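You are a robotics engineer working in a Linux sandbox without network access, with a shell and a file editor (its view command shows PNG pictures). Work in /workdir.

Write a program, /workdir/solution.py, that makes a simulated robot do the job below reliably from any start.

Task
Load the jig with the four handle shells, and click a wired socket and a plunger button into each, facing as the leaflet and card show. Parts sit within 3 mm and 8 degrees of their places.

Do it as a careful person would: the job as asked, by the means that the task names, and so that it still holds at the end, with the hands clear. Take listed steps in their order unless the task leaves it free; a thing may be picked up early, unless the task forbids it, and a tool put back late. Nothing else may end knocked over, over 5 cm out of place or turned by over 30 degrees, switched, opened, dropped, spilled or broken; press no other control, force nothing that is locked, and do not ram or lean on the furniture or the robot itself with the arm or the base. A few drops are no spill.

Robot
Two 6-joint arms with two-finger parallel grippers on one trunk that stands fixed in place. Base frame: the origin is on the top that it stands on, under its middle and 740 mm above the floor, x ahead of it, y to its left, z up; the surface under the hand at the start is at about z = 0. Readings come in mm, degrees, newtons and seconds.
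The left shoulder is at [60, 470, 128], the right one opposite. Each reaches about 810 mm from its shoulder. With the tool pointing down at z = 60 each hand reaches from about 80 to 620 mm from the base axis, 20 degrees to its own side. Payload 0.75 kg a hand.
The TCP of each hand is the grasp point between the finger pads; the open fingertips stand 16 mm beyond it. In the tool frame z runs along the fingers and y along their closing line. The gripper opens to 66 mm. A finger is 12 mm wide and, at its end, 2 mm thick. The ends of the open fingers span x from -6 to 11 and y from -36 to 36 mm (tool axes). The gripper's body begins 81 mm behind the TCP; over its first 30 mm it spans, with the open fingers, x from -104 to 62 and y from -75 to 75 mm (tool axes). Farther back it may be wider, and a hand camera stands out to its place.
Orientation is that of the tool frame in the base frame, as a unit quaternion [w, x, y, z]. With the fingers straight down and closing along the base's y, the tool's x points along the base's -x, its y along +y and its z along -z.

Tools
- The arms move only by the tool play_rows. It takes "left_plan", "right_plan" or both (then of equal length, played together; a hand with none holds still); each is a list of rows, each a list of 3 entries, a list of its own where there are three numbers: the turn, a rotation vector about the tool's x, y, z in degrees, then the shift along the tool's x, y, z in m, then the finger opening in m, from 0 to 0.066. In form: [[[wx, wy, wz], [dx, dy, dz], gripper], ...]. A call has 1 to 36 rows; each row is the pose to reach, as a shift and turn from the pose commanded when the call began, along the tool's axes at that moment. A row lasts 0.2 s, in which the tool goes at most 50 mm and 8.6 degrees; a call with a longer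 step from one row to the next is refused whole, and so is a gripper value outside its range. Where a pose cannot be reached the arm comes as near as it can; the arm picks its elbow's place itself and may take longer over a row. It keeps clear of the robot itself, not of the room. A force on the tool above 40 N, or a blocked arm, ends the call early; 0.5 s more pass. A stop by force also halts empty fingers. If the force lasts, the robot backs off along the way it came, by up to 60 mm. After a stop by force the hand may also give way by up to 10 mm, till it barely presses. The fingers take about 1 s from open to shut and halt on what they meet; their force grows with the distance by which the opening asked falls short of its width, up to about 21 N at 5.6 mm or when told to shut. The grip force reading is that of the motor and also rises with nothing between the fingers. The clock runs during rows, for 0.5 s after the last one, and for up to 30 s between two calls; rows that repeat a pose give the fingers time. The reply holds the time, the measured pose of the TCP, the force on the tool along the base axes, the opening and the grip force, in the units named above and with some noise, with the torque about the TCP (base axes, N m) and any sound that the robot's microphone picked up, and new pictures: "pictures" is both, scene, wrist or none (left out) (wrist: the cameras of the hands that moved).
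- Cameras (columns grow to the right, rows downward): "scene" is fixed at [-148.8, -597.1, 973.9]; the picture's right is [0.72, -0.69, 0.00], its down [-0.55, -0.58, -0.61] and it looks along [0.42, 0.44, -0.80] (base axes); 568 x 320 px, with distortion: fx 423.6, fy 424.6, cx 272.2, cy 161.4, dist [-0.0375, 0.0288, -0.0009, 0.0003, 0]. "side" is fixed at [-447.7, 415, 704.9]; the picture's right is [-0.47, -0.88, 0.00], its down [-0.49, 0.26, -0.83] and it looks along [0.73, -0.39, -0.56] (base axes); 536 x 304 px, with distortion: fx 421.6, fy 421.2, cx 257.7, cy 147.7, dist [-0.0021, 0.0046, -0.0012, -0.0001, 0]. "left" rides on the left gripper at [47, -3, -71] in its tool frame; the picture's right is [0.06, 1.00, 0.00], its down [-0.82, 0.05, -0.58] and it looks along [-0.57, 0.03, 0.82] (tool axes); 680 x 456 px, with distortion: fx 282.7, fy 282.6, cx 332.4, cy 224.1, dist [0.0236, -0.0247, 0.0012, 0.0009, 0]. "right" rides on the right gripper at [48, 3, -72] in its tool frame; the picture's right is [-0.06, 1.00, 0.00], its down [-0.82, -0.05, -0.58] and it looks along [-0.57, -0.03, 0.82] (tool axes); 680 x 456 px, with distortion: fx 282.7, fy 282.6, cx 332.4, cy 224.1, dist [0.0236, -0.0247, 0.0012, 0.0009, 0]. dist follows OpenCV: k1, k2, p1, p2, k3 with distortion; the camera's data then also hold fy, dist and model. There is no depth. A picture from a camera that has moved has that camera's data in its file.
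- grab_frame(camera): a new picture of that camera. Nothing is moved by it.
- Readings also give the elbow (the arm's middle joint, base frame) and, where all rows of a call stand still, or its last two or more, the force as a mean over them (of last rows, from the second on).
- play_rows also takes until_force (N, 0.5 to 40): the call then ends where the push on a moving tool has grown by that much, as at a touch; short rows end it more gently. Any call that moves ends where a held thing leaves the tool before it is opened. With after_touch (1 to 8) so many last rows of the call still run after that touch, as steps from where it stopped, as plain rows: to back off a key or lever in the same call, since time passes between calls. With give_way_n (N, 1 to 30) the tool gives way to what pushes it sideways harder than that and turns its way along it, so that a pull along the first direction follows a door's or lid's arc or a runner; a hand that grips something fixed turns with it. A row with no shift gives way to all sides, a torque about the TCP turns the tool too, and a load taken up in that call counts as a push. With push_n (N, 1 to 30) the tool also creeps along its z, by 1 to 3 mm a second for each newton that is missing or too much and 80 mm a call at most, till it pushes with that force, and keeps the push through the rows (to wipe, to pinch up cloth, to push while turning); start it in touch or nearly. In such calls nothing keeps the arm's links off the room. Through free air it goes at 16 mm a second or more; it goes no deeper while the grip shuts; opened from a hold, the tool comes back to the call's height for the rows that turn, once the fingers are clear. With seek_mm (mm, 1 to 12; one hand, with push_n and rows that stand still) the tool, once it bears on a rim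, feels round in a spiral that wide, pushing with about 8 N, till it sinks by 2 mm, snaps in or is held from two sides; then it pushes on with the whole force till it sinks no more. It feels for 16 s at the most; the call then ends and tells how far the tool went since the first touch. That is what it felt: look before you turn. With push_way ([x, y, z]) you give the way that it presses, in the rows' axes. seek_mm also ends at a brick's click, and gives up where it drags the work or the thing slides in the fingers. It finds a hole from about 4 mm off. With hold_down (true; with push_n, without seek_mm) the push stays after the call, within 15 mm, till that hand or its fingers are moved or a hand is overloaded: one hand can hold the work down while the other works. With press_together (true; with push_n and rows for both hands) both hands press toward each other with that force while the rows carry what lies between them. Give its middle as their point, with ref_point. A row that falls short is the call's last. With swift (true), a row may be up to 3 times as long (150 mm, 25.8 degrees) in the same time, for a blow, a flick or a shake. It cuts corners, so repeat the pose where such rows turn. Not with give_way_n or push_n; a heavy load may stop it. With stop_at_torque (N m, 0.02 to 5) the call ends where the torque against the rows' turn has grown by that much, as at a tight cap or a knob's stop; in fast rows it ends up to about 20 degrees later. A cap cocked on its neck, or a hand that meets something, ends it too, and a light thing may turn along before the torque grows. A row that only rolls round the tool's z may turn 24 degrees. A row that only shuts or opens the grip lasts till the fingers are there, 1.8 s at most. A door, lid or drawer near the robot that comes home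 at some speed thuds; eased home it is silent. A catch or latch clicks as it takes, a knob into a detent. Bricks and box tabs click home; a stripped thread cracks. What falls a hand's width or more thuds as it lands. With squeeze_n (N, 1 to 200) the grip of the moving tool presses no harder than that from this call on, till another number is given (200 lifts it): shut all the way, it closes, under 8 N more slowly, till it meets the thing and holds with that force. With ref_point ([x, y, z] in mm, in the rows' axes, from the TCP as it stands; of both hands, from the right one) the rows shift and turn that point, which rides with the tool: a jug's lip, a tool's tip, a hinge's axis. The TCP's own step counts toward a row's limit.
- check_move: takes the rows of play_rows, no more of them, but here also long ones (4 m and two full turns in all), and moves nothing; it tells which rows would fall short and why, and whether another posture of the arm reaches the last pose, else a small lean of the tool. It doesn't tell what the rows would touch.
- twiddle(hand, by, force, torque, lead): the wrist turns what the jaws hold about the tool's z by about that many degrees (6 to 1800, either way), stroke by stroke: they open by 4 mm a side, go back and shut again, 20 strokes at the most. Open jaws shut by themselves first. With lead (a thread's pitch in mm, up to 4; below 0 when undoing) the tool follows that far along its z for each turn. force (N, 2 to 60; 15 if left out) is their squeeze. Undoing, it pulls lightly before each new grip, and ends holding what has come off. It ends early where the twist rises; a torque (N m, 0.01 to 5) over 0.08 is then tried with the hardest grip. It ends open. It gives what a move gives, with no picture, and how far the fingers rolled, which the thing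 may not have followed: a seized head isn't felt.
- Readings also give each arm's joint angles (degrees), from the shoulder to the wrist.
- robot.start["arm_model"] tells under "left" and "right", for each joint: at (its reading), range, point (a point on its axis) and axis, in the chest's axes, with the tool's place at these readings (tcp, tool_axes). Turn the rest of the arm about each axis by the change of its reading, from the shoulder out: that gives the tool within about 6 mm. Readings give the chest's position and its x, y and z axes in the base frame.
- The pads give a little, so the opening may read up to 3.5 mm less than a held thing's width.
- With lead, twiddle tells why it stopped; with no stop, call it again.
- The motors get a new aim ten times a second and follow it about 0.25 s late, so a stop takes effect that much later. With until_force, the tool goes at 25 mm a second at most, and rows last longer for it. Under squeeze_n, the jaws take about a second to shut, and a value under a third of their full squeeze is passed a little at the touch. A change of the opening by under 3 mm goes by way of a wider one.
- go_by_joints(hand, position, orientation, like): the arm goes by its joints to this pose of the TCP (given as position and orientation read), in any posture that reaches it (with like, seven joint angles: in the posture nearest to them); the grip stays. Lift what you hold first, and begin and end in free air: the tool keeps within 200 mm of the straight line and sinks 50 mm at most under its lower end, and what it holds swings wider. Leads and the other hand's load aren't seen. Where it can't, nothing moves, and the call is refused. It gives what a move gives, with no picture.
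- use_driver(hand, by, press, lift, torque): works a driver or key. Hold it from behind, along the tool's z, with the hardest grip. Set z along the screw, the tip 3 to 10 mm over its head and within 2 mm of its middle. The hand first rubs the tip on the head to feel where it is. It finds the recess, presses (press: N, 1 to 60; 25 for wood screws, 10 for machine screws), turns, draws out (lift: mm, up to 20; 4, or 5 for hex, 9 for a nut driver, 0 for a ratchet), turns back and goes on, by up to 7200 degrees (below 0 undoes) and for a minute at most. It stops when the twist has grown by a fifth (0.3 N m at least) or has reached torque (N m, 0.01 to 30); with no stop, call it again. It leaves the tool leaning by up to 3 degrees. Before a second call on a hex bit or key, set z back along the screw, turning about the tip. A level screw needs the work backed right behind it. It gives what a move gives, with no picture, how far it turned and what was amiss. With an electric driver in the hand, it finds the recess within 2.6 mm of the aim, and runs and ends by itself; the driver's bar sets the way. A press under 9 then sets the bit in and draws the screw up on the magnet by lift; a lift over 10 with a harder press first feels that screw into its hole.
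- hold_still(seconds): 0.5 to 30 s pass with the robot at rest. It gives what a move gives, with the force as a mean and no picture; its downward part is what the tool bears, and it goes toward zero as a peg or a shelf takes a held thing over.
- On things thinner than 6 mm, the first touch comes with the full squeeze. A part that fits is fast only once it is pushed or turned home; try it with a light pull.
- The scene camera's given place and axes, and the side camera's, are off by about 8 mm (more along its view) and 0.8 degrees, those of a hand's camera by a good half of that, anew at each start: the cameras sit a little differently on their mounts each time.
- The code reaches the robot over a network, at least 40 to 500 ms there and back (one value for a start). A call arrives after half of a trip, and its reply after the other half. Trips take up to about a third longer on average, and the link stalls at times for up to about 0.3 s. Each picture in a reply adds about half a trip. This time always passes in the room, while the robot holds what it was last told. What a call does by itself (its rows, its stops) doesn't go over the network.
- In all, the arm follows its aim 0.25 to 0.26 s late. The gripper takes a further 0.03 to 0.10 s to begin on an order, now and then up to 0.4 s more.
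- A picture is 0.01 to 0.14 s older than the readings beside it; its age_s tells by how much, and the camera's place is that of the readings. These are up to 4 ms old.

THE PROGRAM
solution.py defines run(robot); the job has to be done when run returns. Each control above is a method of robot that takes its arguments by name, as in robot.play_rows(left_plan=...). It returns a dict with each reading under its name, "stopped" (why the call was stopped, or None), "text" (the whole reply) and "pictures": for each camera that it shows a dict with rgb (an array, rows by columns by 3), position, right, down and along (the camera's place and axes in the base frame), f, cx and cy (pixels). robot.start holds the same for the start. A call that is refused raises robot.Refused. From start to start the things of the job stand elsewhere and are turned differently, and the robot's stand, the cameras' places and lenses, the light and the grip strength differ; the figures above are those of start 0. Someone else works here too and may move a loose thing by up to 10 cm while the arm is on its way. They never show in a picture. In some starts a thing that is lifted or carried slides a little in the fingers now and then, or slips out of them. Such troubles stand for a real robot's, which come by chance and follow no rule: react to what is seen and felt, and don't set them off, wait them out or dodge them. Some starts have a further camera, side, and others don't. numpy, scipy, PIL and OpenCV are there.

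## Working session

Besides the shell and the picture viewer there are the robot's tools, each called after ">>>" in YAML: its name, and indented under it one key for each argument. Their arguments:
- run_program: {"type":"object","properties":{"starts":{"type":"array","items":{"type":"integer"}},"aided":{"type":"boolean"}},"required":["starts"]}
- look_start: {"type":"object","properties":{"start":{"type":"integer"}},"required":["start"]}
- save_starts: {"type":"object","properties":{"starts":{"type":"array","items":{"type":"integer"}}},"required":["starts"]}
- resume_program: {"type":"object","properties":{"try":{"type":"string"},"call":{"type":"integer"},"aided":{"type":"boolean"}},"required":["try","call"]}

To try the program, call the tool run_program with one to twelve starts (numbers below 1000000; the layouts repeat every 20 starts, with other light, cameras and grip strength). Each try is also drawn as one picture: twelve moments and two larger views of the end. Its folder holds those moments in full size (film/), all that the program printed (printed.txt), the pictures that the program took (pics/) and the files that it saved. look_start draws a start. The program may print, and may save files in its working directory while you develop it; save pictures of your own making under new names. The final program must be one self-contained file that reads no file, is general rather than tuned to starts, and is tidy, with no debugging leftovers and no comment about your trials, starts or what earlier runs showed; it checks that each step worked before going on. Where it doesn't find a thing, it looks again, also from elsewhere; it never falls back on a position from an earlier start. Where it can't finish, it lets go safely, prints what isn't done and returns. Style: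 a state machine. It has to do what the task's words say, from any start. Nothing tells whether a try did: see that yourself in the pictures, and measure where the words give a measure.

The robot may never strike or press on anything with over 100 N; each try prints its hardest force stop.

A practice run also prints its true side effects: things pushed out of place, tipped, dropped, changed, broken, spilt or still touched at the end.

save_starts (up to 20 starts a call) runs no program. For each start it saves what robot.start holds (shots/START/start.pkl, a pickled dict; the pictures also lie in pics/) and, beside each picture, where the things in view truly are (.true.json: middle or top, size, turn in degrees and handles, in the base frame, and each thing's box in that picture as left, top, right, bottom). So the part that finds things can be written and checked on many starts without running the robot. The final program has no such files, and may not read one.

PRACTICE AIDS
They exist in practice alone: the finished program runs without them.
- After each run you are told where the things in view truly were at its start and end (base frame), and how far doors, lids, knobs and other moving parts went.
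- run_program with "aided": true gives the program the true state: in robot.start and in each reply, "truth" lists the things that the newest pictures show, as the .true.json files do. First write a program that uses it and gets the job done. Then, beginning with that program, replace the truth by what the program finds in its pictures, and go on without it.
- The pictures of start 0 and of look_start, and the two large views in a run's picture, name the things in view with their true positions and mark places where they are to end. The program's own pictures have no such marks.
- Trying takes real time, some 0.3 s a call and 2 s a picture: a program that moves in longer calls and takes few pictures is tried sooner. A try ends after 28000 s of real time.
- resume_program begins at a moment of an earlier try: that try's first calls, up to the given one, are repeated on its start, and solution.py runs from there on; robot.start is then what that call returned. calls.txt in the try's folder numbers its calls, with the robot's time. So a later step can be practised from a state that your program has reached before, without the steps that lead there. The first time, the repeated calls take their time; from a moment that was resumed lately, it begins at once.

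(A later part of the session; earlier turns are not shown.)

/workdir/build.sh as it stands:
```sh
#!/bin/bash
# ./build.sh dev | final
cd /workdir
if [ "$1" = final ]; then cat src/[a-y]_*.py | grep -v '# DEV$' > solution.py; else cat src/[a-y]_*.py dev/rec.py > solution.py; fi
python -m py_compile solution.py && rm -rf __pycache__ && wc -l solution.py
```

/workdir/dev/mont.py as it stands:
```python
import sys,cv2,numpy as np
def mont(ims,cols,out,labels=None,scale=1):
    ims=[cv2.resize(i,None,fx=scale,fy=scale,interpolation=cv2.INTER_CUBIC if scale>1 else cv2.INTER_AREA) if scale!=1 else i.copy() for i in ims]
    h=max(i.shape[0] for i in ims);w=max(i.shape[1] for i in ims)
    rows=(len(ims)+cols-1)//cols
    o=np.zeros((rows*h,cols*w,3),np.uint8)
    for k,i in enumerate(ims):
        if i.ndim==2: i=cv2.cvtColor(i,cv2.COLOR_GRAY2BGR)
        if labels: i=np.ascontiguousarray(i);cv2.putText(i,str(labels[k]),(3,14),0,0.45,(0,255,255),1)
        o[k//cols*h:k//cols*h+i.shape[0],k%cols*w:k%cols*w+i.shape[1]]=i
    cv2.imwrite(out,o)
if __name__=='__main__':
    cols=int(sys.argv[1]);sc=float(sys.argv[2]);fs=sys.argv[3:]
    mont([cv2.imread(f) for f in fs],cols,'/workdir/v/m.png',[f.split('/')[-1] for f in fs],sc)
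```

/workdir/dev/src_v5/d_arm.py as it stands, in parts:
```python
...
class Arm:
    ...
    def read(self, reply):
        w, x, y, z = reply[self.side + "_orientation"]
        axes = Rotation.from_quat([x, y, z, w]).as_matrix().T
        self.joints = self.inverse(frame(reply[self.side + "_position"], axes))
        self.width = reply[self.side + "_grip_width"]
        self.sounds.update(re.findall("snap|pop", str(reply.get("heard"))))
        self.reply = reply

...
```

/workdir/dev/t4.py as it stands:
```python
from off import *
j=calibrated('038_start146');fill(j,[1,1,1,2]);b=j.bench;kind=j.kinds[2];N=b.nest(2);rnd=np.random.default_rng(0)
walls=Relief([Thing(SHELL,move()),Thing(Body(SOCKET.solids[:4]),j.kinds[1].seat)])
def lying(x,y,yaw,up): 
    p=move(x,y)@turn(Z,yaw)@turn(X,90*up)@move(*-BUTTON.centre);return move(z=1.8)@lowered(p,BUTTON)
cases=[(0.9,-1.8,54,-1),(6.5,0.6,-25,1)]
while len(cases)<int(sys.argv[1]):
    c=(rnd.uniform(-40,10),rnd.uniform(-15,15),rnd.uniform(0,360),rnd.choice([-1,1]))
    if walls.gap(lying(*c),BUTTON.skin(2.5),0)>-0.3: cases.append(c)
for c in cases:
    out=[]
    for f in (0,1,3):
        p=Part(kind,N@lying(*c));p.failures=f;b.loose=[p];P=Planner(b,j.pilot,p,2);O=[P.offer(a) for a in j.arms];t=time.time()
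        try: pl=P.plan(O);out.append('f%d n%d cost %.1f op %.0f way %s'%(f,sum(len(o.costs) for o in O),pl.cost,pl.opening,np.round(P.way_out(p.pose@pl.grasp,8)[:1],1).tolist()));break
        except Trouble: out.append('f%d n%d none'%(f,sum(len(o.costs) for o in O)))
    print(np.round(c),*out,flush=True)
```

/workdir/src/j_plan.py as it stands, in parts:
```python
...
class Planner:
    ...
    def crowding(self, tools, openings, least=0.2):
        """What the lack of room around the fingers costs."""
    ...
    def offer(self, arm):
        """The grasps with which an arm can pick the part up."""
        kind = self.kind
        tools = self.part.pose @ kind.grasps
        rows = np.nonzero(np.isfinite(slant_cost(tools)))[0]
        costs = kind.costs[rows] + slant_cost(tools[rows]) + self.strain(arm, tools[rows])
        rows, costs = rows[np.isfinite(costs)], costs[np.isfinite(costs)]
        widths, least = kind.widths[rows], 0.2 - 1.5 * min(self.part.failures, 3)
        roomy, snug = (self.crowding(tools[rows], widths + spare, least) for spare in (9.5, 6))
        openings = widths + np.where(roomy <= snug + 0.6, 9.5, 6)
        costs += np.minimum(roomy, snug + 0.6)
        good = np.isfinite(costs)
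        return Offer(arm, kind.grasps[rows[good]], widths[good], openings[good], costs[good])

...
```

```bash
cd /workdir && sed -n 1,380p src/k_job.py | grep -v '# DEV$'
```

```text
# --------------------------------------------------------------------------- the job

# Tool poses from which a hand camera sees its half of the table: x, y, z, yaw and pitch.
STATIONS = ((320, 340, 250, -90, 15), (360, 460, 250, -90, 0), (440, 380, 250, 180, 30),
            (360, 180, 250, 150, 30), (280, 60, 250, 150, 15), (320, 60, 250, 30, 30),
            (40, 180, 250, 0, 30), (-40, 180, 250, 30, 0))
DITHER = ((0, 0), (0, 0), (0, 0.7), (0, -0.7), (0.8, 0), (-0.8, 0))
POKES = (((0, 0), (0.7, -0.6)), ((0, 0), (-0.3, -0.9)))
LEANS = ((0, 0, 0.5, 0, 0, 0), (0, 0, 1.8, -3, -5, -2), (0, 0, 1.5, 0, -12, 0), (0, 0, 1.5, 8, -4, 0))
MOST_SURVEYS, MOST_FAILURES, MOST_STEPS = 7, 7, 500


class Job:
    """The state machine: each state is a method that does one step and returns the next state."""

    def __init__(self, robot):
        self.robot = robot
        self.sounds = collections.Counter()
        self.arms = [Arm(robot, side, self.sounds) for side in ("left", "right")]
        self.rig, self.pilot, self.bench = Rig(self.arms), Pilot(self.arms), Bench(self.arms)
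        self.kinds = [Shell(), Socket(), Button()]
        self.random = np.random.default_rng(0)
        self.surveys = self.inspections = 0
        # Places of things that were seen but not recognised, and those that were looked at since.
        self.strays, self.probed = [], []
        # Whether the table, or the shell of a nest, may not be as it is taken to be.
        self.doubtful, self.suspect = False, None
        # The part at hand, its nest, whether it only goes aside, and its pose in the fingers.
        self.part = self.nest = self.aside = self.plan = self.held = self.seat = None

    def run(self):
        state = self.survey
        for _ in range(MOST_STEPS):
            try:
                state = state()
            except Exception as trouble:
                print(f"{state.__name__}: {trouble}")
                state = self.recover
            if state is None:
                break
        self.finish()

    # ----------------------------------------------------------------------- looking

    def view_of(self, point, distance, earlier=(), arms=None, spare=14):
        """A picture of a point, from another side than the earlier ones."""
        relief = self.bench.relief()
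        for choice in (arms, arms, None, None):
            with contextlib.suppress(Unreachable):
                arm, tool = self.pilot.viewpoint(point, distance, relief, [view.eye for view in earlier],
                                                 choice, spare)
                if arm.opening < WIDE:
                    self.pilot.clear(arm)
                    arm.grip(WIDE)
                self.pilot.travel(arm, tool, relief)
                return arm.photograph()
        raise Trouble("a place can't be looked at")

    def tour(self, arm):
        """Pictures of an arm's half of the table. The first tour also calibrates on the fingers."""
        views, relief = [], self.bench.relief()
        for x, y, z, yaw, pitch in STATIONS:
            dx, dy, turned = self.random.uniform(-25, 25, 3) * (self.surveys > 1)
            tool = move(x + dx, arm.sign * y + dy, z) @ pointing(arm.sign * yaw + turned, pitch)
            with contextlib.suppress(Unreachable):
                self.pilot.travel(arm, tool, relief)
                if not views and self.surveys == 1:
                    arm.grip(14)
                    self.rig.see_fingers(arm.photograph())
                if arm.opening < WIDE:
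                    arm.grip(WIDE)
                views.append(arm.photograph())
        for view in views[3:] + views[:3]:
            if self.rig.sightings_of(arm, fingers=True) < 4:
                self.rig.see_fingers(view)
        return views

    def calibrate(self, views):
        """Calibrate on the jig, from afar and then from nearby. Returns the added views."""
        rest = views
        for _ in range(3):
            rest = [view for view in rest if self.rig.see_jig(view) is None]
        if min(self.rig.sightings_of(arm) for arm in self.arms) < 2:
            raise Trouble("the jig isn't seen well enough")
        for view in views:
            view.update()
        self.bench.place_fixtures(self.rig.jig, views)
        close = []
        for arm in self.arms[::-1]:
            for y in (-20, 40, 100):
                with contextlib.suppress(Trouble):
                    point = apply(self.rig.jig, [0, arm.sign * y, 0])
                    close.append(self.view_of(point, 165, close[-2:], [arm]))
                    self.rig.see_jig(close[-1])
        return close

    def survey(self):
        """Look at the whole table and find all that is loose on it."""
        self.surveys += 1
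        self.part, self.doubtful, bench = None, False, self.bench
        views = [view for arm in self.arms for view in self.tour(arm)]
        if len(views) < 4:
            raise Trouble("the table can't be looked at")
        if bench.jig is None:
            views += self.calibrate(views)
        else:
            places = [ghost for _, ghost in bench.ghosts[-2:]] + [bench.nest(k)[:3, 3] for k in (0, 3)]
            for place in places:
                with contextlib.suppress(Trouble):
                    views.append(self.view_of(place, 220, views[-1:]))
        for view in views:
            view.update()
        bench.place_fixtures(self.rig.jig, views)
        before = [part for part in bench.loose if part.nest is None]
        bench.loose = [part for part in bench.loose if part not in before]
        for kind in self.kinds:
            bench.gather(kind, views)
        for old in before:
            part = bench.same_as(old.kind, old.centre)
            if part in bench.loose:
                part.failures, part.put_at, part.fitted = old.failures, old.put_at, old.fitted
            elif bench.lacks(old.kind):
                bench.loose.append(old)
        self.strays = [place for place in bench.strays(views)
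                       if all(norm((place - other)[:2]) > 30 for other in self.probed)]
        return self.choose

    def probe(self):
        """A part is missing: look closely at something that was seen but not recognised."""
        place, views = self.strays.pop(0), []
        self.probed.append(place)
        self.part, count = None, len(self.bench.loose)
        while len(views) < 3 and len(self.bench.loose) == count:
            views.append(self.view_of(place, 165, views, None, 25))
            for kind in self.kinds[1:] * (len(views) > 1):
                self.bench.gather(kind, views, square(place, 60))
        return self.choose

    def wanting(self, kind):
        """The nests that still want a part of this kind."""
        if kind.crown is None:
            return [k for k, shell in enumerate(self.bench.nests) if shell is None]
        taken = [part.nest for part in self.bench.loose if part.kind is kind]
        return [k for k, shell in enumerate(self.bench.nests)
                if shell and kind not in shell.fitted and k not in taken]

    def choose(self):
        """Shells come first, then sockets, then buttons; what is in their way goes aside."""
        bench = self.bench
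        self.part = self.plan = None
        if bench.jig is None:
            return self.survey if self.surveys < MOST_SURVEYS else None
        if self.suspect is not None:
            return self.check_nest
        if self.strays and any(map(bench.lacks, self.kinds[1:])):
            return self.probe
        if self.surveys < (MOST_SURVEYS if self.doubtful else 2 * any(map(bench.lacks, self.kinds))):
            return self.survey
        usable = [part for part in bench.loose if part.failures < MOST_FAILURES]
        for part in usable:
            if part.nest is not None:
                self.part, self.nest, self.aside = part, part.nest, False
                return self.check_seat
        for kind in self.kinds:
            nests, parts = self.wanting(kind), [part for part in usable if part.kind is kind]
            if nests and not parts and bench.lacks(kind) and self.surveys < MOST_SURVEYS:
                return self.survey
            if not nests or not parts:
                continue
            for part in usable if kind.crown is None else ():
                if part.kind.crown is not None and bench.crowds_jig(part) and part.failures < 2:
                    rank = sum(other.kind is part.kind and other.centre[1] > part.centre[1] for other in usable)
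                    self.part, self.nest, self.aside = part, max(len(NEST_YS) - 1 - rank, 0), True
                    return self.look
            middle = np.mean([part.centre for part in parts], 0)
            self.nest = max(nests, key=lambda k: norm(bench.nest(k)[:3, 3] - middle) - 60 * bench.misses[k])
            seat = Thing(kind.body, bench.nest(self.nest) @ kind.seat)
            self.part = min(parts, key=lambda part: abs(part.centre[1] - seat.centre[1])
                            + 150 * part.failures - 400 * bench.crowds_jig(part))
            blockers = [part for part in usable
                        if seat.distance_to(apply(part.pose, part.body.skin(8.0))) < 5]
            if self.part.failures > 2 and not blockers:
                blockers = [part for part in usable if part is not self.part and part.failures < 2
                            and not part.put_at and part.distance_to(self.part.centre) < kind.radius + 25]
            if blockers and self.part not in blockers:
                self.part = blockers[0]
            self.aside = self.part.kind is not kind
            return self.look
        return self.inspect

    def look(self):
        """Find the chosen part exactly, in close views."""
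        part, bench, views = self.part, self.bench, []
        if self.lies_in_shell(12):
            return self.pick
        kind, arms = part.kind, Planner(bench, self.pilot, part, self.nest).likely_arms()
        for wanted in (None, 0.5, 0.42, 0.3):
            views.append(self.view_of(part.centre, kind.distance, views, arms, kind.radius))
            fit = wanted and bench.relocate(part, views, 30 + int(3 * kind.blur))
            if fit and fit.score > wanted:
                part.pose = fit.pose
                bench.settle(part, 0.5)
                bench.refine(part, views)
                return self.pick
            if len(views) == 3 and not fit:
                break
        return self.search

    def search(self):
        """The part is not where it was: look around there, and failing that everywhere."""
        part, views = self.part, []
        part.failures += 1
        for _ in range(3):
            views.append(self.view_of(part.centre, 250, views))
        fit = self.bench.relocate(part, views, 150)
        if fit is not None and norm(apply(fit.pose, part.body.centre) - part.centre) > 15:
            part.pose = fit.pose
            return self.choose
        if self.lies_in_shell(150):
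            return self.pick
        self.bench.loose.remove(part)
        self.bench.ghosts.append((part.kind, part.centre))
        return self.survey if self.surveys < MOST_SURVEYS else self.choose

    def lies_in_shell(self, reach):
        """Look for the part, if it is a button, in the shells that are within reach of where it was."""
        part, shells = self.part, self.bench.nests
        apart = {nest: norm(np.maximum(np.abs(apply(inv(shell.pose), part.centre)[:2]) - [52, 22], 0))
                 for nest, shell in enumerate(shells) if shell and part.body is BUTTON}
        for nest in sorted((nest for nest in apart if apart[nest] < reach), key=apart.get):
            views = []
            for _ in range(3):
                views.append(self.view_of(apply(shells[nest].pose, [-5, 0, 6]), 150, views, None, 10))
            places = [self.shell_in(view, nest) for view in views]
            known = [Thing(SHELL, move()), Thing(JIG, move(y=-NEST_YS[nest]))]
            known += [Thing(kind.body, kind.seat) for kind in shells[nest].fitted]
            fit = part.kind.among(known, [view.placed(inv(place) @ view.pose) for view, place in zip(views, places)])
            if fit is not None:
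                part.pose = places[-1] @ fit.pose
                return True
        return False

    def see_held(self):
        """Find the part between the fingers, where it may have slid. Returns the picture."""
        arm, part = self.plan.arm, self.part
        view = arm.photograph()
        if arm.width < self.plan.width / 2 - 0.5:
            raise Trouble(f"the {part.kind.name} is no longer in the fingers")
        closing = np.abs(self.held[1, :3])
        spreads = np.r_[0.7 - 0.45 * closing, 0.8 + 2.2 * closing]
        fit = part.kind.fit(arm.tool @ self.held, [view], (), spreads, (6, 4, 2.5, 1.5))
        if fit.score < 0.4:
            rolls = (-30, -15, 0, 15, 30) if is_skew(inv(self.held)) else 0
            along, out, turned, rolled = combinations(*part.kind.slips, rolls)
            slides = move(along, 0, out) @ move(*TIP) @ turn(Y, turned) @ turn(X, rolled) @ move(*-TIP)
            fits = [part.kind.fit(arm.tool @ slide @ self.held, [view], (), spreads) for slide in slides]
            other = max(fits, key=Fit.merit)
            if other.score > fit.score + 0.2 and (other.count > 0.75 * fit.count or other.merit() > 12):
                fit = other
        if fit.score > 0.3:
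            self.held = inv(arm.tool) @ fit.pose
        part.pose = arm.tool @ self.held
        return view

    def see_nest(self, view, nest):
        """Where a nest lies in a view; this takes out what the calibration misses there."""
        jig = self.bench.jig.pose
        fit = Fit(JIG, jig, [view], (7, 4, 2.5, 2), (jig, (1, 1, 0.4, 0.1, 0.1, 0.15)),
                  self.bench.parts(), jig_edges, 6, 0.01)
        return (fit.pose if fit.score > 0.45 and fit.count > 40 else jig) @ move(y=NEST_YS[nest])

    def see_shell(self, view, nest, spreads):
        """A nest's pose in a view, and the fit of the shell in it."""
        place, shell = self.see_nest(view, nest), self.bench.nests[nest]
        screens = [self.bench.jig] + self.bench.parts(without=shell) + shell.contents()
        fit = shell.kind.fit(place, [view], screens, spreads)
        if fit.score < 0.45:
            starts = place @ move(*combinations((-0.7, 0.7), (-1.2, 0, 1.2)))
            fit = max([fit] + [shell.kind.fit(start, [view], screens, spreads) for start in starts], key=Fit.merit)
        return place, fit

    def shell_in(self, view, nest):
        """The pose of a shell that sits in its nest, with the little play that it has there."""
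        place, fit = self.see_shell(view, nest, (0.2, 0.2, 0.05, 0.05, 0.05, 0.2))
        if fit.score < 0.2 and fit.count > 80:
            self.suspect = nest
            raise Trouble(f"the shell isn't seen in nest {nest + 1}")
        return fit.pose if fit.score > 0.28 else place

    def sits_well(self, nest):
        """Whether the shell of a nest is seen in it, from one side or another."""
        views = []
        for _ in range(3):
            views.append(self.view_of(apply(self.bench.nest(nest), SHELL.centre), 170, views, None, 45))
            place, fit = self.see_shell(views[-1], nest, (1.5, 1.5, 0.7, 1.5, 1.5, 1.5))
            if fit.score > 0.36 and (np.abs(twist_of(inv(place) @ fit.pose)) < (2, 2, 2, 3.5, 2.5, 3)).all():
                return True
        return False

    # ----------------------------------------------------------------------- handling

    def pick(self):
        part, bench = self.part, self.bench
        planner = Planner(bench, self.pilot, part, self.nest)
        self.plan = plan = planner.plan(map(planner.offer, self.arms), self.aside)
        arm, kind = plan.arm, part.kind
        self.pilot.clear(arm)
        arm.grip(plan.opening)
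        goal = part.pose @ plan.grasp
        self.pilot.travel(arm, goal @ move(z=-kind.hover - 12), bench.relief(), onward=goal)
        arm.glide(goal @ move(z=6 - kind.hover))
        fit = kind.fit(part.pose, [arm.photograph()], bench.screens(part.centre, part),
                       (0.5, 0.5, 0.5, 0.8, 0.8, 0.8), (8, 5, 3, 2, 1.5))
        if fit.score < 0.3:
            raise Trouble(f"the {kind.name} is not where it was")
        part.pose = fit.pose
        goal = part.pose @ plan.grasp
        with self.pilot.heading_for(arm, goal):
            arm.glide(goal @ move(z=-0.6 * kind.hover))
            arm.glide(goal @ move(z=-0.36 * kind.hover))
            arm.settle(goal @ move(z=-0.36 * kind.hover), 0.8, 2.5, 3)
            arm.glide(goal @ move(z=-3), learn=False)
            arm.creep(-arm.miss(goal @ move(z=-0.6)))
            arm.settle(goal, 0.8, 0.8, 3)
        miss = twist_of(move(*-TIP) @ inv(goal) @ arm.tool @ move(*TIP))
        if norm(miss[:3]) > 0.12 * kind.radius + 0.5:
            raise Trouble(f"the fingers don't get around the {kind.name}")
        arm.grip(0)
        if not plan.width - (7.5 if is_skew(plan.grasp) else 3) < arm.width < plan.width + 1.2:
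            arm.grip(max(plan.opening, arm.width + 5))
            raise Trouble(f"the {kind.name} is not gripped as it should be")
        self.held = inv(plan.grasp @ move(miss[0], 0, miss[2]))
        self.plan = plan._replace(width=min(plan.width, arm.width + 1.5))
        if kind.body is BUTTON:
            for shift in planner.way_out(arm.tool, arm.width):
                arm.glide(move(*shift) @ arm.tool, learn=False)
        arm.lift(8)
        self.pilot.clear(arm)
        self.see_held()
        return self.carry

    def carry(self):
        """Take the part over its place, which is planned anew if the grip no longer suits it."""
        part, plan, bench = self.part, self.plan, self.bench
        grasp = inv(self.held)
        planner = Planner(bench, self.pilot, part, self.nest)
        if not planner.still_suits(plan, grasp):
            offer = Offer(plan.arm, grasp[None], [plan.width], np.array([plan.opening]), np.zeros(1))
            self.plan = plan = planner.plan([offer], self.aside, 1.3)
        goal = plan.place @ grasp
        load = apply(self.held, part.body.feet)
        self.pilot.travel(plan.arm, move(z=part.kind.hover) @ goal, planner.relief, load, goal)
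        return self.set_down if plan.nest is None else self.insert

    def let_go(self, spare, rise):
        """Open the fingers by so much and draw them back."""
        arm = self.plan.arm
        self.part.pose, self.held = arm.tool @ self.held, None
        arm.grip(arm.width + spare)
        try:
            arm.glide(move(z=rise / 4) @ arm.tool @ move(z=-0.75 * rise), learn=False)
        except Unreachable:
            self.pilot.clear(arm)
```

```bash
cd /workdir && cp -r src dev/src_v6 && python - <<'E'
p='src/j_plan.py';s=open(p).read()
old='''        roomy, snug = (self.crowding(tools[rows], widths + spare, least) for spare in (9.5, 6))
        openings = widths + np.where(roomy <= snug + 0.6, 9.5, 6)
        costs += np.minimum(roomy, snug + 0.6)
'''
new='''        spares, tolls = np.array([(9.5, 0), (6, 0.6), (3.2, 2.5)][:2 + (self.part.failures > 0)]).T
        tight = np.array([self.crowding(tools[rows], widths + spare, least) for spare in spares]) + tolls[:, None]
        openings, costs = widths + spares[tight.argmin(0)], costs + tight.min(0)
'''
assert old in s
open(p,'w').write(s.replace(old,new))
E
./build.sh dev; cd dev; head -20 off.py; time python t4.py 20
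```

```text
2605 solution.py
from w1 import *
import json
def pic(run,n):
    f=[f for f in glob.glob(f'/workdir/runs/{run}/pics/{n:03d}_*.png')][0]
    return f.split('_')[-1][:-4],withrgb({**json.load(open(f[:-4]+'.json')),'file':f})
def numbers(run): return sorted(int(os.path.basename(f).split('_')[0]) for f in glob.glob(f'/workdir/runs/{run}/pics/*.png') if not os.path.basename(f).startswith('000'))
def view(j,run,n,opening=66.):
    side,p=pic(run,n);return View(p,j.arms[side=='right'],opening)
def calibrated(run):
    """Job with calibration and fixtures from the first pictures of a run of the final build."""
    start=pickle.load(open(f'/workdir/shots/{run.split("start")[1]}/start.pkl','rb'));j=Job(Fake(start));cache=f'/workdir/dev/cal_{run}.pkl';b=j.bench;FX=[f for f,_ in b.FIXTURES]
    if not os.path.exists(cache):
        N=numbers(run)[:24];tours=[]
        for ns in (N[:9],N[9:18]):
            j.rig.see_fingers(view(j,run,ns[0],14.));V=[view(j,run,n) for n in ns[1:]];tours+=V
            for v in V[3:6]: j.rig.see_fingers(v)
        rest=tours
        for _ in range(3): rest=[v for v in rest if j.rig.see_jig(v) is None]
        close=[view(j,run,n) for n in N[18:]]
        for v in close: j.rig.see_jig(v)
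[ 1. -2. 54. -1.] f0 n0 none f1 n0 none f3 n0 none
[  6.   1. -25.   1.] f0 n0 none f1 n0 none f3 n0 none
[-8. -7. 15. -1.] f0 n96 cost 17.4 op 19 way []
[ -4.   1. 337.  -1.] f0 n4 cost 18.0 op 19 way [[-4.5, -1.5, 0.8]]
[-25.  -2.  10.   1.] f0 n131 cost 17.6 op 19 way []
[-34.   5. 233.  -1.] f0 n0 none f1 n42 cost 19.6 op 15 way []
[ -6.   5. 248.   1.] f0 n0 none f1 n0 none f3 n0 none
[-33.   7. 189.  -1.] f0 n0 none f1 n126 cost 19.4 op 15 way []
[-24.  -0. 320.  -1.] f0 n14 cost 18.5 op 15 way []
[-22.   2. 116.   1.] f0 n0 none f1 n0 none f3 n45 cost 23.4 op 12 way []
[-10.  -5. 141.  -1.] f0 n2 cost 19.3 op 15 way []
[-29.   4.  30.   1.] f0 n4 cost 19.0 op 15 way []
[ 2.  9. 86.  1.] f0 n0 none f1 n0 none f3 n0 none
[-37.  -5.  54.   1.] f0 n0 none f1 n0 none f3 n0 none
[-17.   9.  83.   1.] f0 n0 none f1 n0 none f3 n0 none
[-11.  -6. 242.   1.] f0 n0 none f1 n0 none f3 n14 cost 25.8 op 12 way []
[-15.  -2. 223.   1.] f0 n0 none f1 n2 cost 22.0 op 12 way []
[-15.   1. 283.   1.] f0 n0 none f1 n19 cost 21.5 op 12 way []
[-19.   7. 256.   1.] f0 n3 cost 19.6 op 29 way []
[-34.   7. 334.   1.] f0 n0 none f1 n0 none f3 n0 none
real	0m20.973s
user	0m21.123s
sys	0m0.197s
```

```bash
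cd /workdir && sed -n 380,630p src/k_job.py | grep -v '# DEV$'; sed -n 1,39p src/h_kinds.py
```

```text
            self.pilot.clear(arm)

    def set_down(self):
        """Put the part on the table, to grip it anew."""
        arm, part, kind = self.plan.arm, self.part, self.part.kind
        self.see_held()
        goal = self.plan.place @ inv(self.held)
        hand = apply(goal, fingers(round(arm.width)).corners)[:, 2].min()
        goal = move(z=max(-hand, 0)) @ goal
        for height in (14, 7, 3, 0.5, -0.8):
            arm.glide(move(z=height) @ goal, learn=height > 2)
        self.let_go(max(self.plan.opening - arm.width, 8), 0.6 * kind.hover)
        rests = [move(*part.pose[:2, 3]) @ turn(Z, yaw) @ lowered(rest[0], part.body)
                 for rest in kind.rests for yaw in range(0, 360, 3)]
        part.pose = rests[angle_between(np.array(rests), part.pose).argmin()]
        part.put_at.append(part.centre)
        part.failures += len(part.put_at) > 3
        return self.choose if self.aside or len(part.put_at) > 3 else self.look

    def aim(self):
        """Find the held part and its seat in one picture."""
        view, kind, nest = self.see_held(), self.part.kind, self.plan.nest
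        self.seat = (self.see_nest if kind.crown is None else self.shell_in)(view, nest) @ kind.seat
        if kind.misfit(inv(self.held)) > 1.4:
            raise Trouble(f"the {kind.name} has slid too far in the fingers")
        return self.seat @ inv(self.held)

    def descend(self, goal, steps):
        """Go down by these steps at most, steering back when the part is pushed aside."""
        arm, snaps = self.plan.arm, self.sounds["snap"]
        for step in steps:
            miss = arm.miss(goal)
            if self.sounds["snap"] == snaps:
                arm.creep(-np.r_[miss[:2], np.clip(miss[2], 0.9, step)])

    def sink(self, goal):
        """Take the part from the mouth of its seat to the bottom. Returns whether it is in."""
        arm, kind = self.plan.arm, self.part.kind
        for steps in ([0.32 * kind.mouth] * 4, [1, 1], [1, 1]):
            self.descend(goal, steps)
            for _ in range(kind.shoves):
                if not self.sounds["snap"] and arm.miss(goal)[2] < 0.6 * kind.mouth:
                    arm.shove(2.5)
            if not self.sounds["snap"]:
                goal = self.aim()
            tool = inv(self.seat) @ arm.tool
            offset = (tool @ self.held)[:3, 3]
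            if self.sounds["snap"] or kind.is_in(offset, apply(tool, TIP)):
                return True
            if offset[2] > 0.85 * kind.mouth:
                break
        return False

    def insert(self):
        """Lower the part into its seat; where it lands on a rim, lift it and aim again."""
        arm, kind = self.plan.arm, self.part.kind
        goal = self.aim()
        self.sounds.clear()
        with self.pilot.heading_for(arm, goal):
            for offset in DITHER[:kind.attempts]:
                for height in (kind.mouth + 12, kind.mouth + 5):
                    arm.glide(move(z=height) @ goal)
                goal = move(*offset) @ self.aim()
                arm.creep(-arm.miss(move(z=kind.mouth + 2) @ goal))
                arm.creep(-arm.miss(move(z=kind.mouth) @ goal))
                arm.settle(move(z=kind.mouth) @ goal, kind.capture, 1.6, 6)
                if self.sink(goal):
                    return self.release
                arm.glide(move(z=kind.mouth + 19) @ goal, learn=False)
        self.bench.misses[self.plan.nest] += 1
        self.bench.ghosts.append((None, self.seat[:3, 3]))
        self.doubtful = kind.crown is None
        self.suspect = None if kind.crown is None else self.nest
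        raise Trouble(f"the {kind.name} doesn't go into its place")

    def release(self):
        """Let go in the seat. Open fingers can wedge in a shell and lift it; then they try again."""
        arm, kind, held = self.plan.arm, self.part.kind, self.held
        goal = self.seat @ inv(held)
        self.part.nest = None if kind.crown is None else self.nest
        for share in (1, 0.8, 0.65, 0.65):
            self.let_go(share * kind.release, kind.rise)
            if not kind.straddle:
                break
            arm.grip(kind.straddle)
            if arm.width < kind.straddle + 1.5:
                break
            self.held = held
            arm.grip(0)
            self.descend(goal, [2.2] * 5)
        else:
            self.let_go(0.65 * kind.release, 2 * kind.rise)
        return self.check_shell if kind.crown is None else self.press

    def has_clicked(self):
        return self.sounds["snap"] > self.sounds["pop"]

    def press(self):
        """Press the part until it is heard to click; its neighbour too, if something came loose."""
        part, shell = self.part, self.bench.nests[self.nest]
        part.pose = shell.pose @ part.kind.seat
        for offset in POKES[part.failures % 2]:
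            for kind in [part.kind] + shell.fitted * (self.sounds["pop"] > 0):
                if not self.has_clicked():
                    self.poke(kind, offset)
        if not self.has_clicked():
            raise Trouble(f"the {part.kind.name} doesn't click")
        self.bench.loose.remove(part)
        shell.fitted.append(part.kind)
        return self.choose

    def poke(self, kind, offset):
        """One light push from straight above; a push with any drag tilts the part."""
        arm, attitude = Planner(self.bench, self.pilot, self.part, self.nest).presser()

        def tool_on(shell):
            return move(*apply(shell @ kind.seat, kind.crown + [*offset, 0])) @ attitude @ move(*-TIP)

        goal = tool_on(self.bench.nest(self.nest))
        if norm(arm.miss(goal)[:2]) > 6 or angle_between(arm.tool, goal) > 30:
            self.pilot.travel(arm, move(z=26) @ goal, self.bench.relief(), onward=goal)
        with self.pilot.heading_for(arm, goal):
            arm.glide(move(z=21) @ goal)
            if arm.opening != kind.straddle:
                arm.grip(kind.straddle)
            arm.glide(move(z=14) @ goal)
            goal = tool_on(self.shell_in(arm.photograph(), self.nest))
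            arm.glide(move(z=7) @ goal)
            arm.settle(move(z=6) @ goal, 0.45, 2, 6)
            arm.creep(-arm.miss(move(z=3) @ goal))
            for depth in (arm.miss(goal)[2] + 1.5, 2.5, 3):
                if not self.has_clicked():
                    arm.creep(-depth * Z)
            arm.lift(12)

    def check_seat(self):
        """See whether a part that hasn't clicked still stands in its seat."""
        part, kind, views = self.part, self.part.kind, []
        for _ in range(3):
            views.append(self.view_of(apply(part.pose, kind.crown), 140, views, None, 8))
            shell = self.shell_in(views[-1], self.nest)
            fits = [kind.fit(shell @ kind.seat @ nudge(np.array(lean, float)), views[-1:], [Thing(SHELL, shell)],
                             (1, 1, 1, 5, 5, 5), (7, 4, 2.5, 1.5)) for lean in LEANS]
            fit = max(fits, key=Fit.merit)
            if fit.score > 0.45 and fit.count > 40:
                part.pose = fit.pose
                if part.failures % 3 != 2:
                    return self.press
                part.nest = None
                return self.pick
        part.nest = None
        return self.look

    def check_shell(self):
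        """A shell that only waits in another nest stays among the loose parts."""
        bench, part, nest = self.bench, self.part, self.plan.nest
        part.pose = bench.nest(nest)
        if nest != self.nest:
            part.put_at.append(part.centre)
            return self.look
        bench.loose.remove(part)
        bench.nests[nest], self.suspect = part, nest
        return self.check_nest

    def check_nest(self):
        nest, self.suspect = self.suspect, None
        if not self.sits_well(nest):
            self.unseat(nest)
        return self.choose

    def unseat(self, nest):
        shell, self.bench.nests[nest] = self.bench.nests[nest], None
        print(f"the shell doesn't sit in nest {nest + 1}")
        for part in self.bench.loose:
            part.nest = None if part.nest == nest else part.nest
        shell.failures += 1
        self.bench.loose.append(shell)

    def inspect(self):
        """At the end, see that all shells still sit in their nests."""
        self.inspections += 1
        amiss = [k for k, shell in enumerate(self.bench.nests) if shell and not self.sits_well(k)]
        for nest in amiss:
            self.unseat(nest)
        return self.choose if amiss and self.inspections < 4 else None

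    def recover(self):
        """After trouble: rise, put down what is still held, and choose again."""
        part = self.part
        if part is not None:
            part.failures += 1
        if self.held is not None:
            arm = self.plan.arm
            arm.grip(0)
            part.pose = arm.tool @ self.held
            if arm.width < self.plan.width / 2 - 0.5:
                self.lose()
            elif part.failures > MOST_FAILURES + 1:
                self.put_down_here()
        for arm in self.arms:
            self.pilot.clear(arm)
        if self.held is None:
            return self.choose
        self.aside, self.plan = True, self.plan._replace(place=None)
        return self.carry

    def lose(self):
        """The part has left the fingers: it may have dropped into its seat, or else below them."""
        part, self.held = self.part, None
        seat = self.bench.nest(self.nest) @ part.kind.seat
        if part.kind.crown is not None and self.bench.nests[self.nest] and norm((part.pose - seat)[:2, 3]) < 8:
            part.pose, part.nest = seat, self.nest
            self.sounds.clear()
        else:
            part.pose = lowered(part.pose, part.body)

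    def put_down_here(self):
        """Lower the held part onto whatever is below it, and let go."""
        arm = self.plan.arm
        with contextlib.suppress(Trouble):
            points = np.vstack([apply(self.held, self.part.body.feet), finger_cloud(round(arm.width))])
            arm.lift(1 - self.bench.relief(without=self.part).gap(arm.tool, points, 1))
        self.let_go(8, 18)

    def finish(self):
        """Let go, move the hands clear and tell what isn't done."""
        with contextlib.suppress(Trouble, self.robot.Refused):
            if self.held is not None:
                self.put_down_here()
        for arm in self.arms:
            with contextlib.suppress(Trouble, self.robot.Refused):
                self.pilot.clear(arm)
                self.pilot.park(arm, self.bench.relief())
        missing = [f"nest {k + 1} has no {kind.name}" for k, shell in enumerate(self.bench.nests)
                   for kind in self.kinds if shell is None or kind not in [shell.kind] + shell.fitted]
        print("Not done: " + "; ".join(missing) if missing else "All four shells are loaded and fitted.")


def run(robot):
    Job(robot).run()
# --------------------------------------------------------------------------- kinds of part

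ALL_ROUND = np.arange(-180, 180, 7.5)
CLOSING = (turn(Z, 90), np.eye(4), turn(X, 90))


def resting(up):
    """The least turn that brings a direction of a body to the vertical."""
    up = unit(np.array(up, float))
    return turn(unit(np.cross(up, Z)), np.degrees(np.arccos(up[2])))


def under_pads(points, margin):
    """Which points of the tool frame lie within the outline of the fingers, grown by the margin."""
    behind = TIP[2] - points[..., 2]
    return (behind > -margin) & (np.abs(points[..., 0] - TIP[0]) < 5 + 0.277 * behind + margin)


def pinches(body, block, axis, leans, offsets, depths, cost=0.0, skews=(0,)):
    """Grasps that close on a block of a body along an axis, as tool poses, widths and costs."""
    low, high = block.min(0), block.max(0)
    lean, skew, offset, depth, flip = combinations(leans, skews, offsets, depths, (0, 180))
    poses = (move(*(low + high) / 2) @ CLOSING[axis] @ turn(Y, lean) @ DOWN @ turn(X, skew)
             @ move(offset, 0, depth) @ turn(Z, flip) @ move(*-TIP))
    widths = np.ptp(apply(inv(poses), block)[..., 1], axis=1).round(2)
    shares = [0.5 if k == axis else np.arange(0.05, 1, 0.1) for k in range(3)]
    face = low + (high - low) * np.stack(combinations(*shares), 1)
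    hold = under_pads(apply(inv(poses), face), -0.6).mean(1) * np.prod(np.delete(high - low, axis))
    rest = apply(inv(poses), body.skin(2.5 if widths[0] < 30 else 10.0))
    aside = np.abs(rest[..., 1]) - widths[:, None] / 2
    struck = under_pads(rest, 0.7) & (aside > 1) & (aside < 7 + 0.45 * (TIP[2] - rest[..., 2]))
    good = (hold > 5) & ~struck.any(1)
    return poses[good], widths[good], cost + 7 / hold[good]


def is_skew(grasp):
    """Whether the fingers close on edges of the part, so that it may turn between them."""
    return np.abs(grasp[:3, 1]).max() < 0.97
```

```bash
cd /workdir && ./build.sh final && awk 'length>120 {print FILENAME": "FNR": "length}' solution.py; grep -nE 'say\(|note\(|DEV|open\(|brief\(' solution.py; python -m pyflakes solution.py 2>&1 | head; cp solution.py dev/final_v2.py
```

```text
2523 solution.py
python3.13: No module named pyflakes
```

>>> run_program:
  starts: [166,162,163,164,165,167]

```text
start 166: the program ran to its end; ended at 2420 s after 1558 calls; force stops 1, the hardest at 40 N; side effects: none; picture: runs/043_start166/film.png
truly, at the start (base frame, mm): handle shell middle [65.0, 103.0, 14.0], turned -178.0 degrees; handle shell middle [485.0, 258.0, 14.0], turned 125.0 degrees; handle shell middle [292.0, 134.0, 19.0], turned 2.0 degrees; handle shell middle [359.0, 235.0, 24.0], turned -92.0 degrees; wired socket middle [326.0, -229.0, 2.0], turned 148.0 degrees; plunger button middle [251.0, -226.0, 10.0], turned 60.0 degrees; wired socket middle [322.0, -94.0, 3.0], turned -143.0 degrees; plunger button middle [348.0, -78.0, 10.0], turned -94.0 degrees; wired socket middle [46.0, -334.0, 2.0], turned 36.0 degrees; plunger button middle [396.0, -289.0, 10.0], turned -102.0 degrees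; wired socket middle [364.0, -193.0, 2.0], turned -27.0 degrees; plunger button middle [239.0, -400.0, 10.0], turned -40.0 degrees; leaflet middle [511.0, -45.0, 133.0], turned -90.0 degrees; narrow foam tray middle [257.0, 230.0, 8.0], turned -88.0 degrees; long parts block middle [232.0, -304.0, 14.0], turned -93.0 degrees; detail card middle [559.0, -418.0, 133.0], turned -89.0 degrees
truly, at the end (base frame, mm): handle shell middle [218.0, -154.0, 24.0], turned 0.0 degrees; handle shell middle [218.0, 63.0, 24.0], turned 0.0 degrees; handle shell middle [218.0, -81.0, 24.0], turned 0.0 degrees; handle shell middle [218.0, -10.0, 24.0], turned 0.0 degrees; wired socket middle [227.0, -5.0, 20.0], turned 1.0 degrees; plunger button middle [238.0, -23.0, 21.0], turned 0.0 degrees; wired socket middle [227.0, -77.0, 20.0], turned 2.0 degrees; plunger button middle [238.0, 50.0, 21.0], turned 0.0 degrees; wired socket middle [227.0, -149.0, 20.0], turned 0.0 degrees; plunger button middle [238.0, -94.0, 21.0], turned 1.0 degrees; wired socket middle [227.0, 68.0, 20.0], turned 2.0 degrees; plunger button middle [237.0, -167.0, 21.0], turned 1.0 degrees; detail card middle [559.0, -418.0, 133.0], turned -89.0 degrees; long parts block middle [232.0, -304.0, 14.0], turned -93.0 degrees; narrow foam tray middle [256.0, 231.0, 8.0], turned -88.0 degrees
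pick: the fingers don't get around the wired socket
insert: the shell isn't seen in nest 2
the shell doesn't sit in nest 2
insert: the right arm didn't get to a pose: stopped in row 2 (right hand): the force on the tool passed its limit at 40 N (the readings are from after the stop); the commanded pose is now the measured one
probe: a place can't be looked at
probe: a place can't be looked at
probe: a place can't be looked at
probe: a place can't be looked at
look: a place can't be looked at
look: a place can't be looked at
look: a place can't be looked at
look: a place can't be looked at
look: a place can't be looked at
look: a place can't be looked at
look: a place can't be looked at
Not done: nest 2 has no plunger button

start 162: the program ran to its end; ended at 1288 s after 877 calls; force stops 0; side effects: none; picture: runs/043_start162/film.png
truly, at the start (base frame, mm): handle shell middle [99.0, 261.0, 14.0], turned -147.0 degrees; handle shell middle [239.0, 335.0, 24.0], turned -159.0 degrees; handle shell middle [363.0, 384.0, 24.0], turned -3.0 degrees; handle shell middle [367.0, 189.0, 19.0], turned 61.0 degrees; wired socket middle [428.0, -235.0, 2.0], turned 61.0 degrees; plunger button middle [399.0, 3.0, 10.0], turned 112.0 degrees; wired socket middle [133.0, -252.0, 2.0], turned -81.0 degrees; plunger button middle [109.0, -91.0, 10.0], turned 167.0 degrees; wired socket middle [346.0, -82.0, 7.0], turned 2.0 degrees; plunger button middle [176.0, 15.0, 4.0], turned 91.0 degrees; wired socket middle [238.0, -294.0, 2.0], turned -172.0 degrees; plunger button middle [268.0, -311.0, 10.0], turned 159.0 degrees; narrow foam tray middle [299.0, 348.0, 8.0], turned -92.0 degrees; long parts block middle [282.0, -204.0, 14.0], turned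 -93.0 degrees; leaflet middle [597.0, 110.0, 133.0], turned -92.0 degrees; detail card middle [602.0, -258.0, 133.0], turned -94.0 degrees
truly, at the end (base frame, mm): handle shell middle [267.0, 19.0, 24.0], turned 0.0 degrees; handle shell middle [266.0, 92.0, 24.0], turned 0.0 degrees; handle shell middle [266.0, 164.0, 24.0], turned 0.0 degrees; handle shell middle [267.0, -53.0, 24.0], turned 0.0 degrees; wired socket middle [276.0, 96.0, 20.0], turned -1.0 degrees; plunger button middle [286.0, 78.0, 21.0], turned 1.0 degrees; wired socket middle [277.0, 24.0, 20.0], turned -3.0 degrees; plunger button middle [287.0, 5.0, 21.0], turned -1.0 degrees; wired socket middle [276.0, 169.0, 20.0], turned -2.0 degrees; plunger button middle [286.0, 150.0, 21.0], turned 0.0 degrees; wired socket middle [277.0, -47.0, 20.0], turned -2.0 degrees; plunger button middle [287.0, -66.0, 21.0], turned 0.0 degrees; narrow foam tray middle [300.0, 348.0, 8.0], turned -92.0 degrees; long parts block middle [282.0, -204.0, 14.0], turned -93.0 degrees; detail card middle [602.0, -258.0, 133.0], turned -94.0 degrees; leaflet middle [597.0, 110.0, 133.0], turned -92.0 degrees
release: the right arm didn't get to a pose: stopped in row 2 (right hand): the held thing left the tool; the commanded pose is now the measured one
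insert: the plunger button has slid too far in the fingers
All four shells are loaded and fitted.

start 163: the program ran to its end; ended at 1522 s after 1028 calls; force stops 0; side effects: none; picture: runs/043_start163/film.png
truly, at the start (base frame, mm): handle shell middle [579.0, 374.0, 14.0], turned -79.0 degrees; handle shell middle [275.0, 386.0, 24.0], turned 1.0 degrees; handle shell middle [180.0, 146.0, 14.0], turned -33.0 degrees; handle shell middle [400.0, 210.0, 21.0], turned -27.0 degrees; wired socket middle [247.0, -260.0, 8.0], turned -78.0 degrees; plunger button middle [233.0, -189.0, 10.0], turned 175.0 degrees; wired socket middle [489.0, -70.0, 2.0], turned 154.0 degrees; plunger button middle [213.0, -160.0, 10.0], turned -81.0 degrees; wired socket middle [203.0, -121.0, 2.0], turned 118.0 degrees; plunger button middle [468.0, 2.0, 10.0], turned -128.0 degrees; wired socket middle [492.0, -273.0, 17.0], turned -138.0 degrees; plunger button middle [421.0, 96.0, 10.0], turned -86.0 degrees; long parts block middle [379.0, -224.0, 14.0], turned -100.0 degrees; narrow foam tray middle [343.0, 378.0, 8.0], turned -81.0 degrees; leaflet middle [650.0, 50.0, 133.0], turned -92.0 degrees; detail card middle [616.0, -341.0, 133.0], turned -80.0 degrees
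truly, at the end (base frame, mm): handle shell middle [318.0, 91.0, 24.0], turned 0.0 degrees; handle shell middle [317.0, 163.0, 24.0], turned 0.0 degrees; handle shell middle [317.0, -53.0, 24.0], turned 0.0 degrees; handle shell middle [318.0, 18.0, 24.0], turned 0.0 degrees; wired socket middle [327.0, 23.0, 20.0], turned 1.0 degrees; plunger button middle [337.0, -66.0, 21.0], turned 1.0 degrees; wired socket middle [327.0, 168.0, 20.0], turned 0.0 degrees; plunger button middle [338.0, 5.0, 21.0], turned 1.0 degrees; wired socket middle [327.0, 97.0, 20.0], turned -2.0 degrees; plunger button middle [337.0, 78.0, 21.0], turned 0.0 degrees; wired socket middle [326.0, -48.0, 20.0], turned 0.0 degrees; plunger button middle [337.0, 149.0, 21.0], turned 0.0 degrees; narrow foam tray middle [343.0, 378.0, 8.0], turned -81.0 degrees; long parts block middle [379.0, -224.0, 14.0], turned -100.0 degrees; detail card middle [616.0, -341.0, 133.0], turned -80.0 degrees
All four shells are loaded and fitted.

start 164: the program ran to its end; ended at 1712 s after 959 calls; force stops 0; side effects: none; picture: runs/043_start164/film.png
truly, at the start (base frame, mm): handle shell middle [74.0, 86.0, 14.0], turned 176.0 degrees; handle shell middle [147.0, 259.0, 24.0], turned -118.0 degrees; handle shell middle [258.0, 239.0, 24.0], turned -93.0 degrees; handle shell middle [326.0, 238.0, 24.0], turned -99.0 degrees; wired socket middle [412.0, -260.0, 17.0], turned 50.0 degrees; plunger button middle [264.0, -153.0, 20.0], turned -132.0 degrees; wired socket middle [125.0, -35.0, 2.0], turned 27.0 degrees; plunger button middle [438.0, -39.0, 10.0], turned -18.0 degrees; wired socket middle [168.0, -268.0, 2.0], turned -70.0 degrees; plunger button middle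 [239.0, -13.0, 20.0], turned 7.0 degrees; wired socket middle [329.0, -138.0, 20.0], turned 169.0 degrees; plunger button middle [286.0, -65.0, 20.0], turned -42.0 degrees; narrow foam tray middle [224.0, 244.0, 8.0], turned -95.0 degrees; leaflet middle [590.0, -48.0, 133.0], turned -91.0 degrees; long parts block middle [337.0, -323.0, 14.0], turned -87.0 degrees
truly, at the end (base frame, mm): handle shell middle [268.0, -153.0, 24.0], turned 0.0 degrees; handle shell middle [266.0, 63.0, 24.0], turned 0.0 degrees; handle shell middle [267.0, -8.0, 24.0], turned 0.0 degrees; handle shell middle [268.0, -81.0, 24.0], turned 0.0 degrees; wired socket middle [277.0, -76.0, 20.0], turned 0.0 degrees; plunger button middle [288.0, -167.0, 21.0], turned 0.0 degrees; wired socket middle [276.0, 68.0, 20.0], turned -1.0 degrees; plunger button middle [287.0, -22.0, 21.0], turned 0.0 degrees; wired socket middle [277.0, -148.0, 20.0], turned -1.0 degrees; plunger button middle [286.0, 50.0, 21.0], turned 0.0 degrees; wired socket middle [276.0, -4.0, 20.0], turned 0.0 degrees; plunger button middle [288.0, -94.0, 21.0], turned -1.0 degrees; long parts block middle [337.0, -323.0, 14.0], turned -87.0 degrees; detail card middle [578.0, -410.0, 133.0], turned -99.0 degrees; narrow foam tray middle [224.0, 245.0, 8.0], turned -95.0 degrees
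All four shells are loaded and fitted.

start 165: the program ran to its end; ended at 1316 s after 892 calls; force stops 0; side effects: none; picture: runs/043_start165/film.png
truly, at the start (base frame, mm): handle shell middle [231.0, 257.0, 24.0], turned -170.0 degrees; handle shell middle [158.0, 34.0, 19.0], turned 63.0 degrees; handle shell middle [337.0, 285.0, 24.0], turned 96.0 degrees; handle shell middle [394.0, 72.0, 14.0], turned 171.0 degrees; wired socket middle [405.0, -115.0, 2.0], turned -122.0 degrees; plunger button middle [188.0, -395.0, 10.0], turned -46.0 degrees; wired socket middle [122.0, -216.0, 2.0], turned -2.0 degrees; plunger button middle [166.0, -48.0, 10.0], turned 134.0 degrees; wired socket middle [275.0, -158.0, 12.0], turned -179.0 degrees; plunger button middle [366.0, -7.0, 10.0], turned -136.0 degrees; wired socket middle [249.0, -317.0, 9.0], turned -72.0 degrees; plunger button middle [165.0, -148.0, 10.0], turned 24.0 degrees; narrow foam tray middle [234.0, 262.0, 8.0], turned -83.0 degrees; leaflet middle [581.0, -48.0, 133.0], turned -93.0 degrees; long parts block middle [340.0, -340.0, 14.0], turned -125.0 degrees; detail card middle [588.0, -421.0, 133.0], turned -92.0 degrees
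truly, at the end (base frame, mm): handle shell middle [268.0, -9.0, 24.0], turned 0.0 degrees; handle shell middle [267.0, -153.0, 24.0], turned 0.0 degrees; handle shell middle [267.0, 63.0, 24.0], turned 0.0 degrees; handle shell middle [267.0, -82.0, 24.0], turned 0.0 degrees; wired socket middle [276.0, 69.0, 20.0], turned -2.0 degrees; plunger button middle [286.0, -167.0, 21.0], turned 0.0 degrees; wired socket middle [276.0, -77.0, 20.0], turned -2.0 degrees; wired socket middle [278.0, -4.0, 20.0], turned -2.0 degrees; plunger button middle [287.0, 50.0, 21.0], turned 1.0 degrees; wired socket middle [276.0, -149.0, 20.0], turned 0.0 degrees; plunger button middle [287.0, -95.0, 21.0], turned -2.0 degrees; long parts block middle [340.0, -340.0, 14.0], turned -125.0 degrees; detail card middle [588.0, -421.0, 133.0], turned -92.0 degrees; narrow foam tray middle [234.0, 262.0, 8.0], turned -83.0 degrees
insert: the wired socket has slid too far in the fingers
All four shells are loaded and fitted.

start 167: the program ran to its end; ended at 1265 s after 855 calls; force stops 0; side effects: none; picture: runs/043_start167/film.png
truly, at the start (base frame, mm): handle shell middle [430.0, 269.0, 14.0], turned -106.0 degrees; handle shell middle [109.0, 31.0, 14.0], turned -90.0 degrees; handle shell middle [265.0, 273.0, 24.0], turned -154.0 degrees; handle shell middle [396.0, 121.0, 14.0], turned 167.0 degrees; wired socket middle [368.0, -114.0, 2.0], turned 167.0 degrees; plunger button middle [424.0, -196.0, 10.0], turned 62.0 degrees; wired socket middle [282.0, -94.0, 17.0], turned -117.0 degrees; plunger button middle [140.0, -156.0, 10.0], turned -147.0 degrees; wired socket middle [361.0, -206.0, 2.0], turned 169.0 degrees; plunger button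 middle [221.0, -79.0, 20.0], turned 61.0 degrees; wired socket middle [382.0, 1.0, 3.0], turned -99.0 degrees; plunger button middle [347.0, -168.0, 4.0], turned -90.0 degrees; leaflet middle [582.0, -44.0, 133.0], turned -86.0 degrees; narrow foam tray middle [216.0, 249.0, 8.0], turned -86.0 degrees; long parts block middle [282.0, -304.0, 14.0], turned -93.0 degrees; detail card middle [529.0, -430.0, 133.0], turned -116.0 degrees
truly, at the end (base frame, mm): handle shell middle [268.0, -9.0, 24.0], turned 0.0 degrees; handle shell middle [268.0, -153.0, 24.0], turned 0.0 degrees; handle shell middle [268.0, 62.0, 24.0], turned 0.0 degrees; handle shell middle [268.0, -82.0, 24.0], turned 0.0 degrees; wired socket middle [277.0, -77.0, 20.0], turned 0.0 degrees; plunger button middle [288.0, -167.0, 21.0], turned 0.0 degrees; wired socket middle [277.0, -4.0, 20.0], turned -2.0 degrees; wired socket middle [278.0, -148.0, 20.0], turned -2.0 degrees; plunger button middle [288.0, 49.0, 21.0], turned 0.0 degrees; wired socket middle [277.0, 67.0, 20.0], turned 0.0 degrees; plunger button middle [287.0, -95.0, 21.0], turned 0.0 degrees; detail card middle [529.0, -430.0, 133.0], turned -116.0 degrees; long parts block middle [282.0, -304.0, 14.0], turned -93.0 degrees; narrow foam tray middle [216.0, 249.0, 8.0], turned -86.0 degrees
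pick: the fingers don't get around the plunger button
All four shells are loaded and fitted.
```

```bash
cd /workdir; cat dev/seq.py; grep -n -iE 'force on the tool|snap|click|pop|thud|left the tool' runs/043_start166/calls.txt | cut -c1-220 | head -60; tail -5 runs/043_start166/calls.txt | cut -c1-250
```

```text
import sys,glob,os,cv2,numpy as np
from mont import mont
run,lo,hi=sys.argv[1],int(sys.argv[2]),int(sys.argv[3]);cols=int(sys.argv[4]) if len(sys.argv)>4 else 4
n=lambda f:int(os.path.basename(f).split('_')[0])
fs=sorted((f for f in glob.glob(f'/workdir/runs/{run}/pics/*.png') if lo<=n(f)<=hi),key=n)
ims=[(255*(cv2.imread(f)[60:300,190:490]/255.)**0.8).astype(np.uint8) for f in fs]
mont(ims,cols,'/workdir/v/m.png',[os.path.basename(f)[:-4] for f in fs],1.5)
1554 2413.3 s check_move
1555 2414.7 s play_rows
1556 2415.7 s play_rows
1557 2415.9 s check_move
1558 2419.9 s play_rows
```

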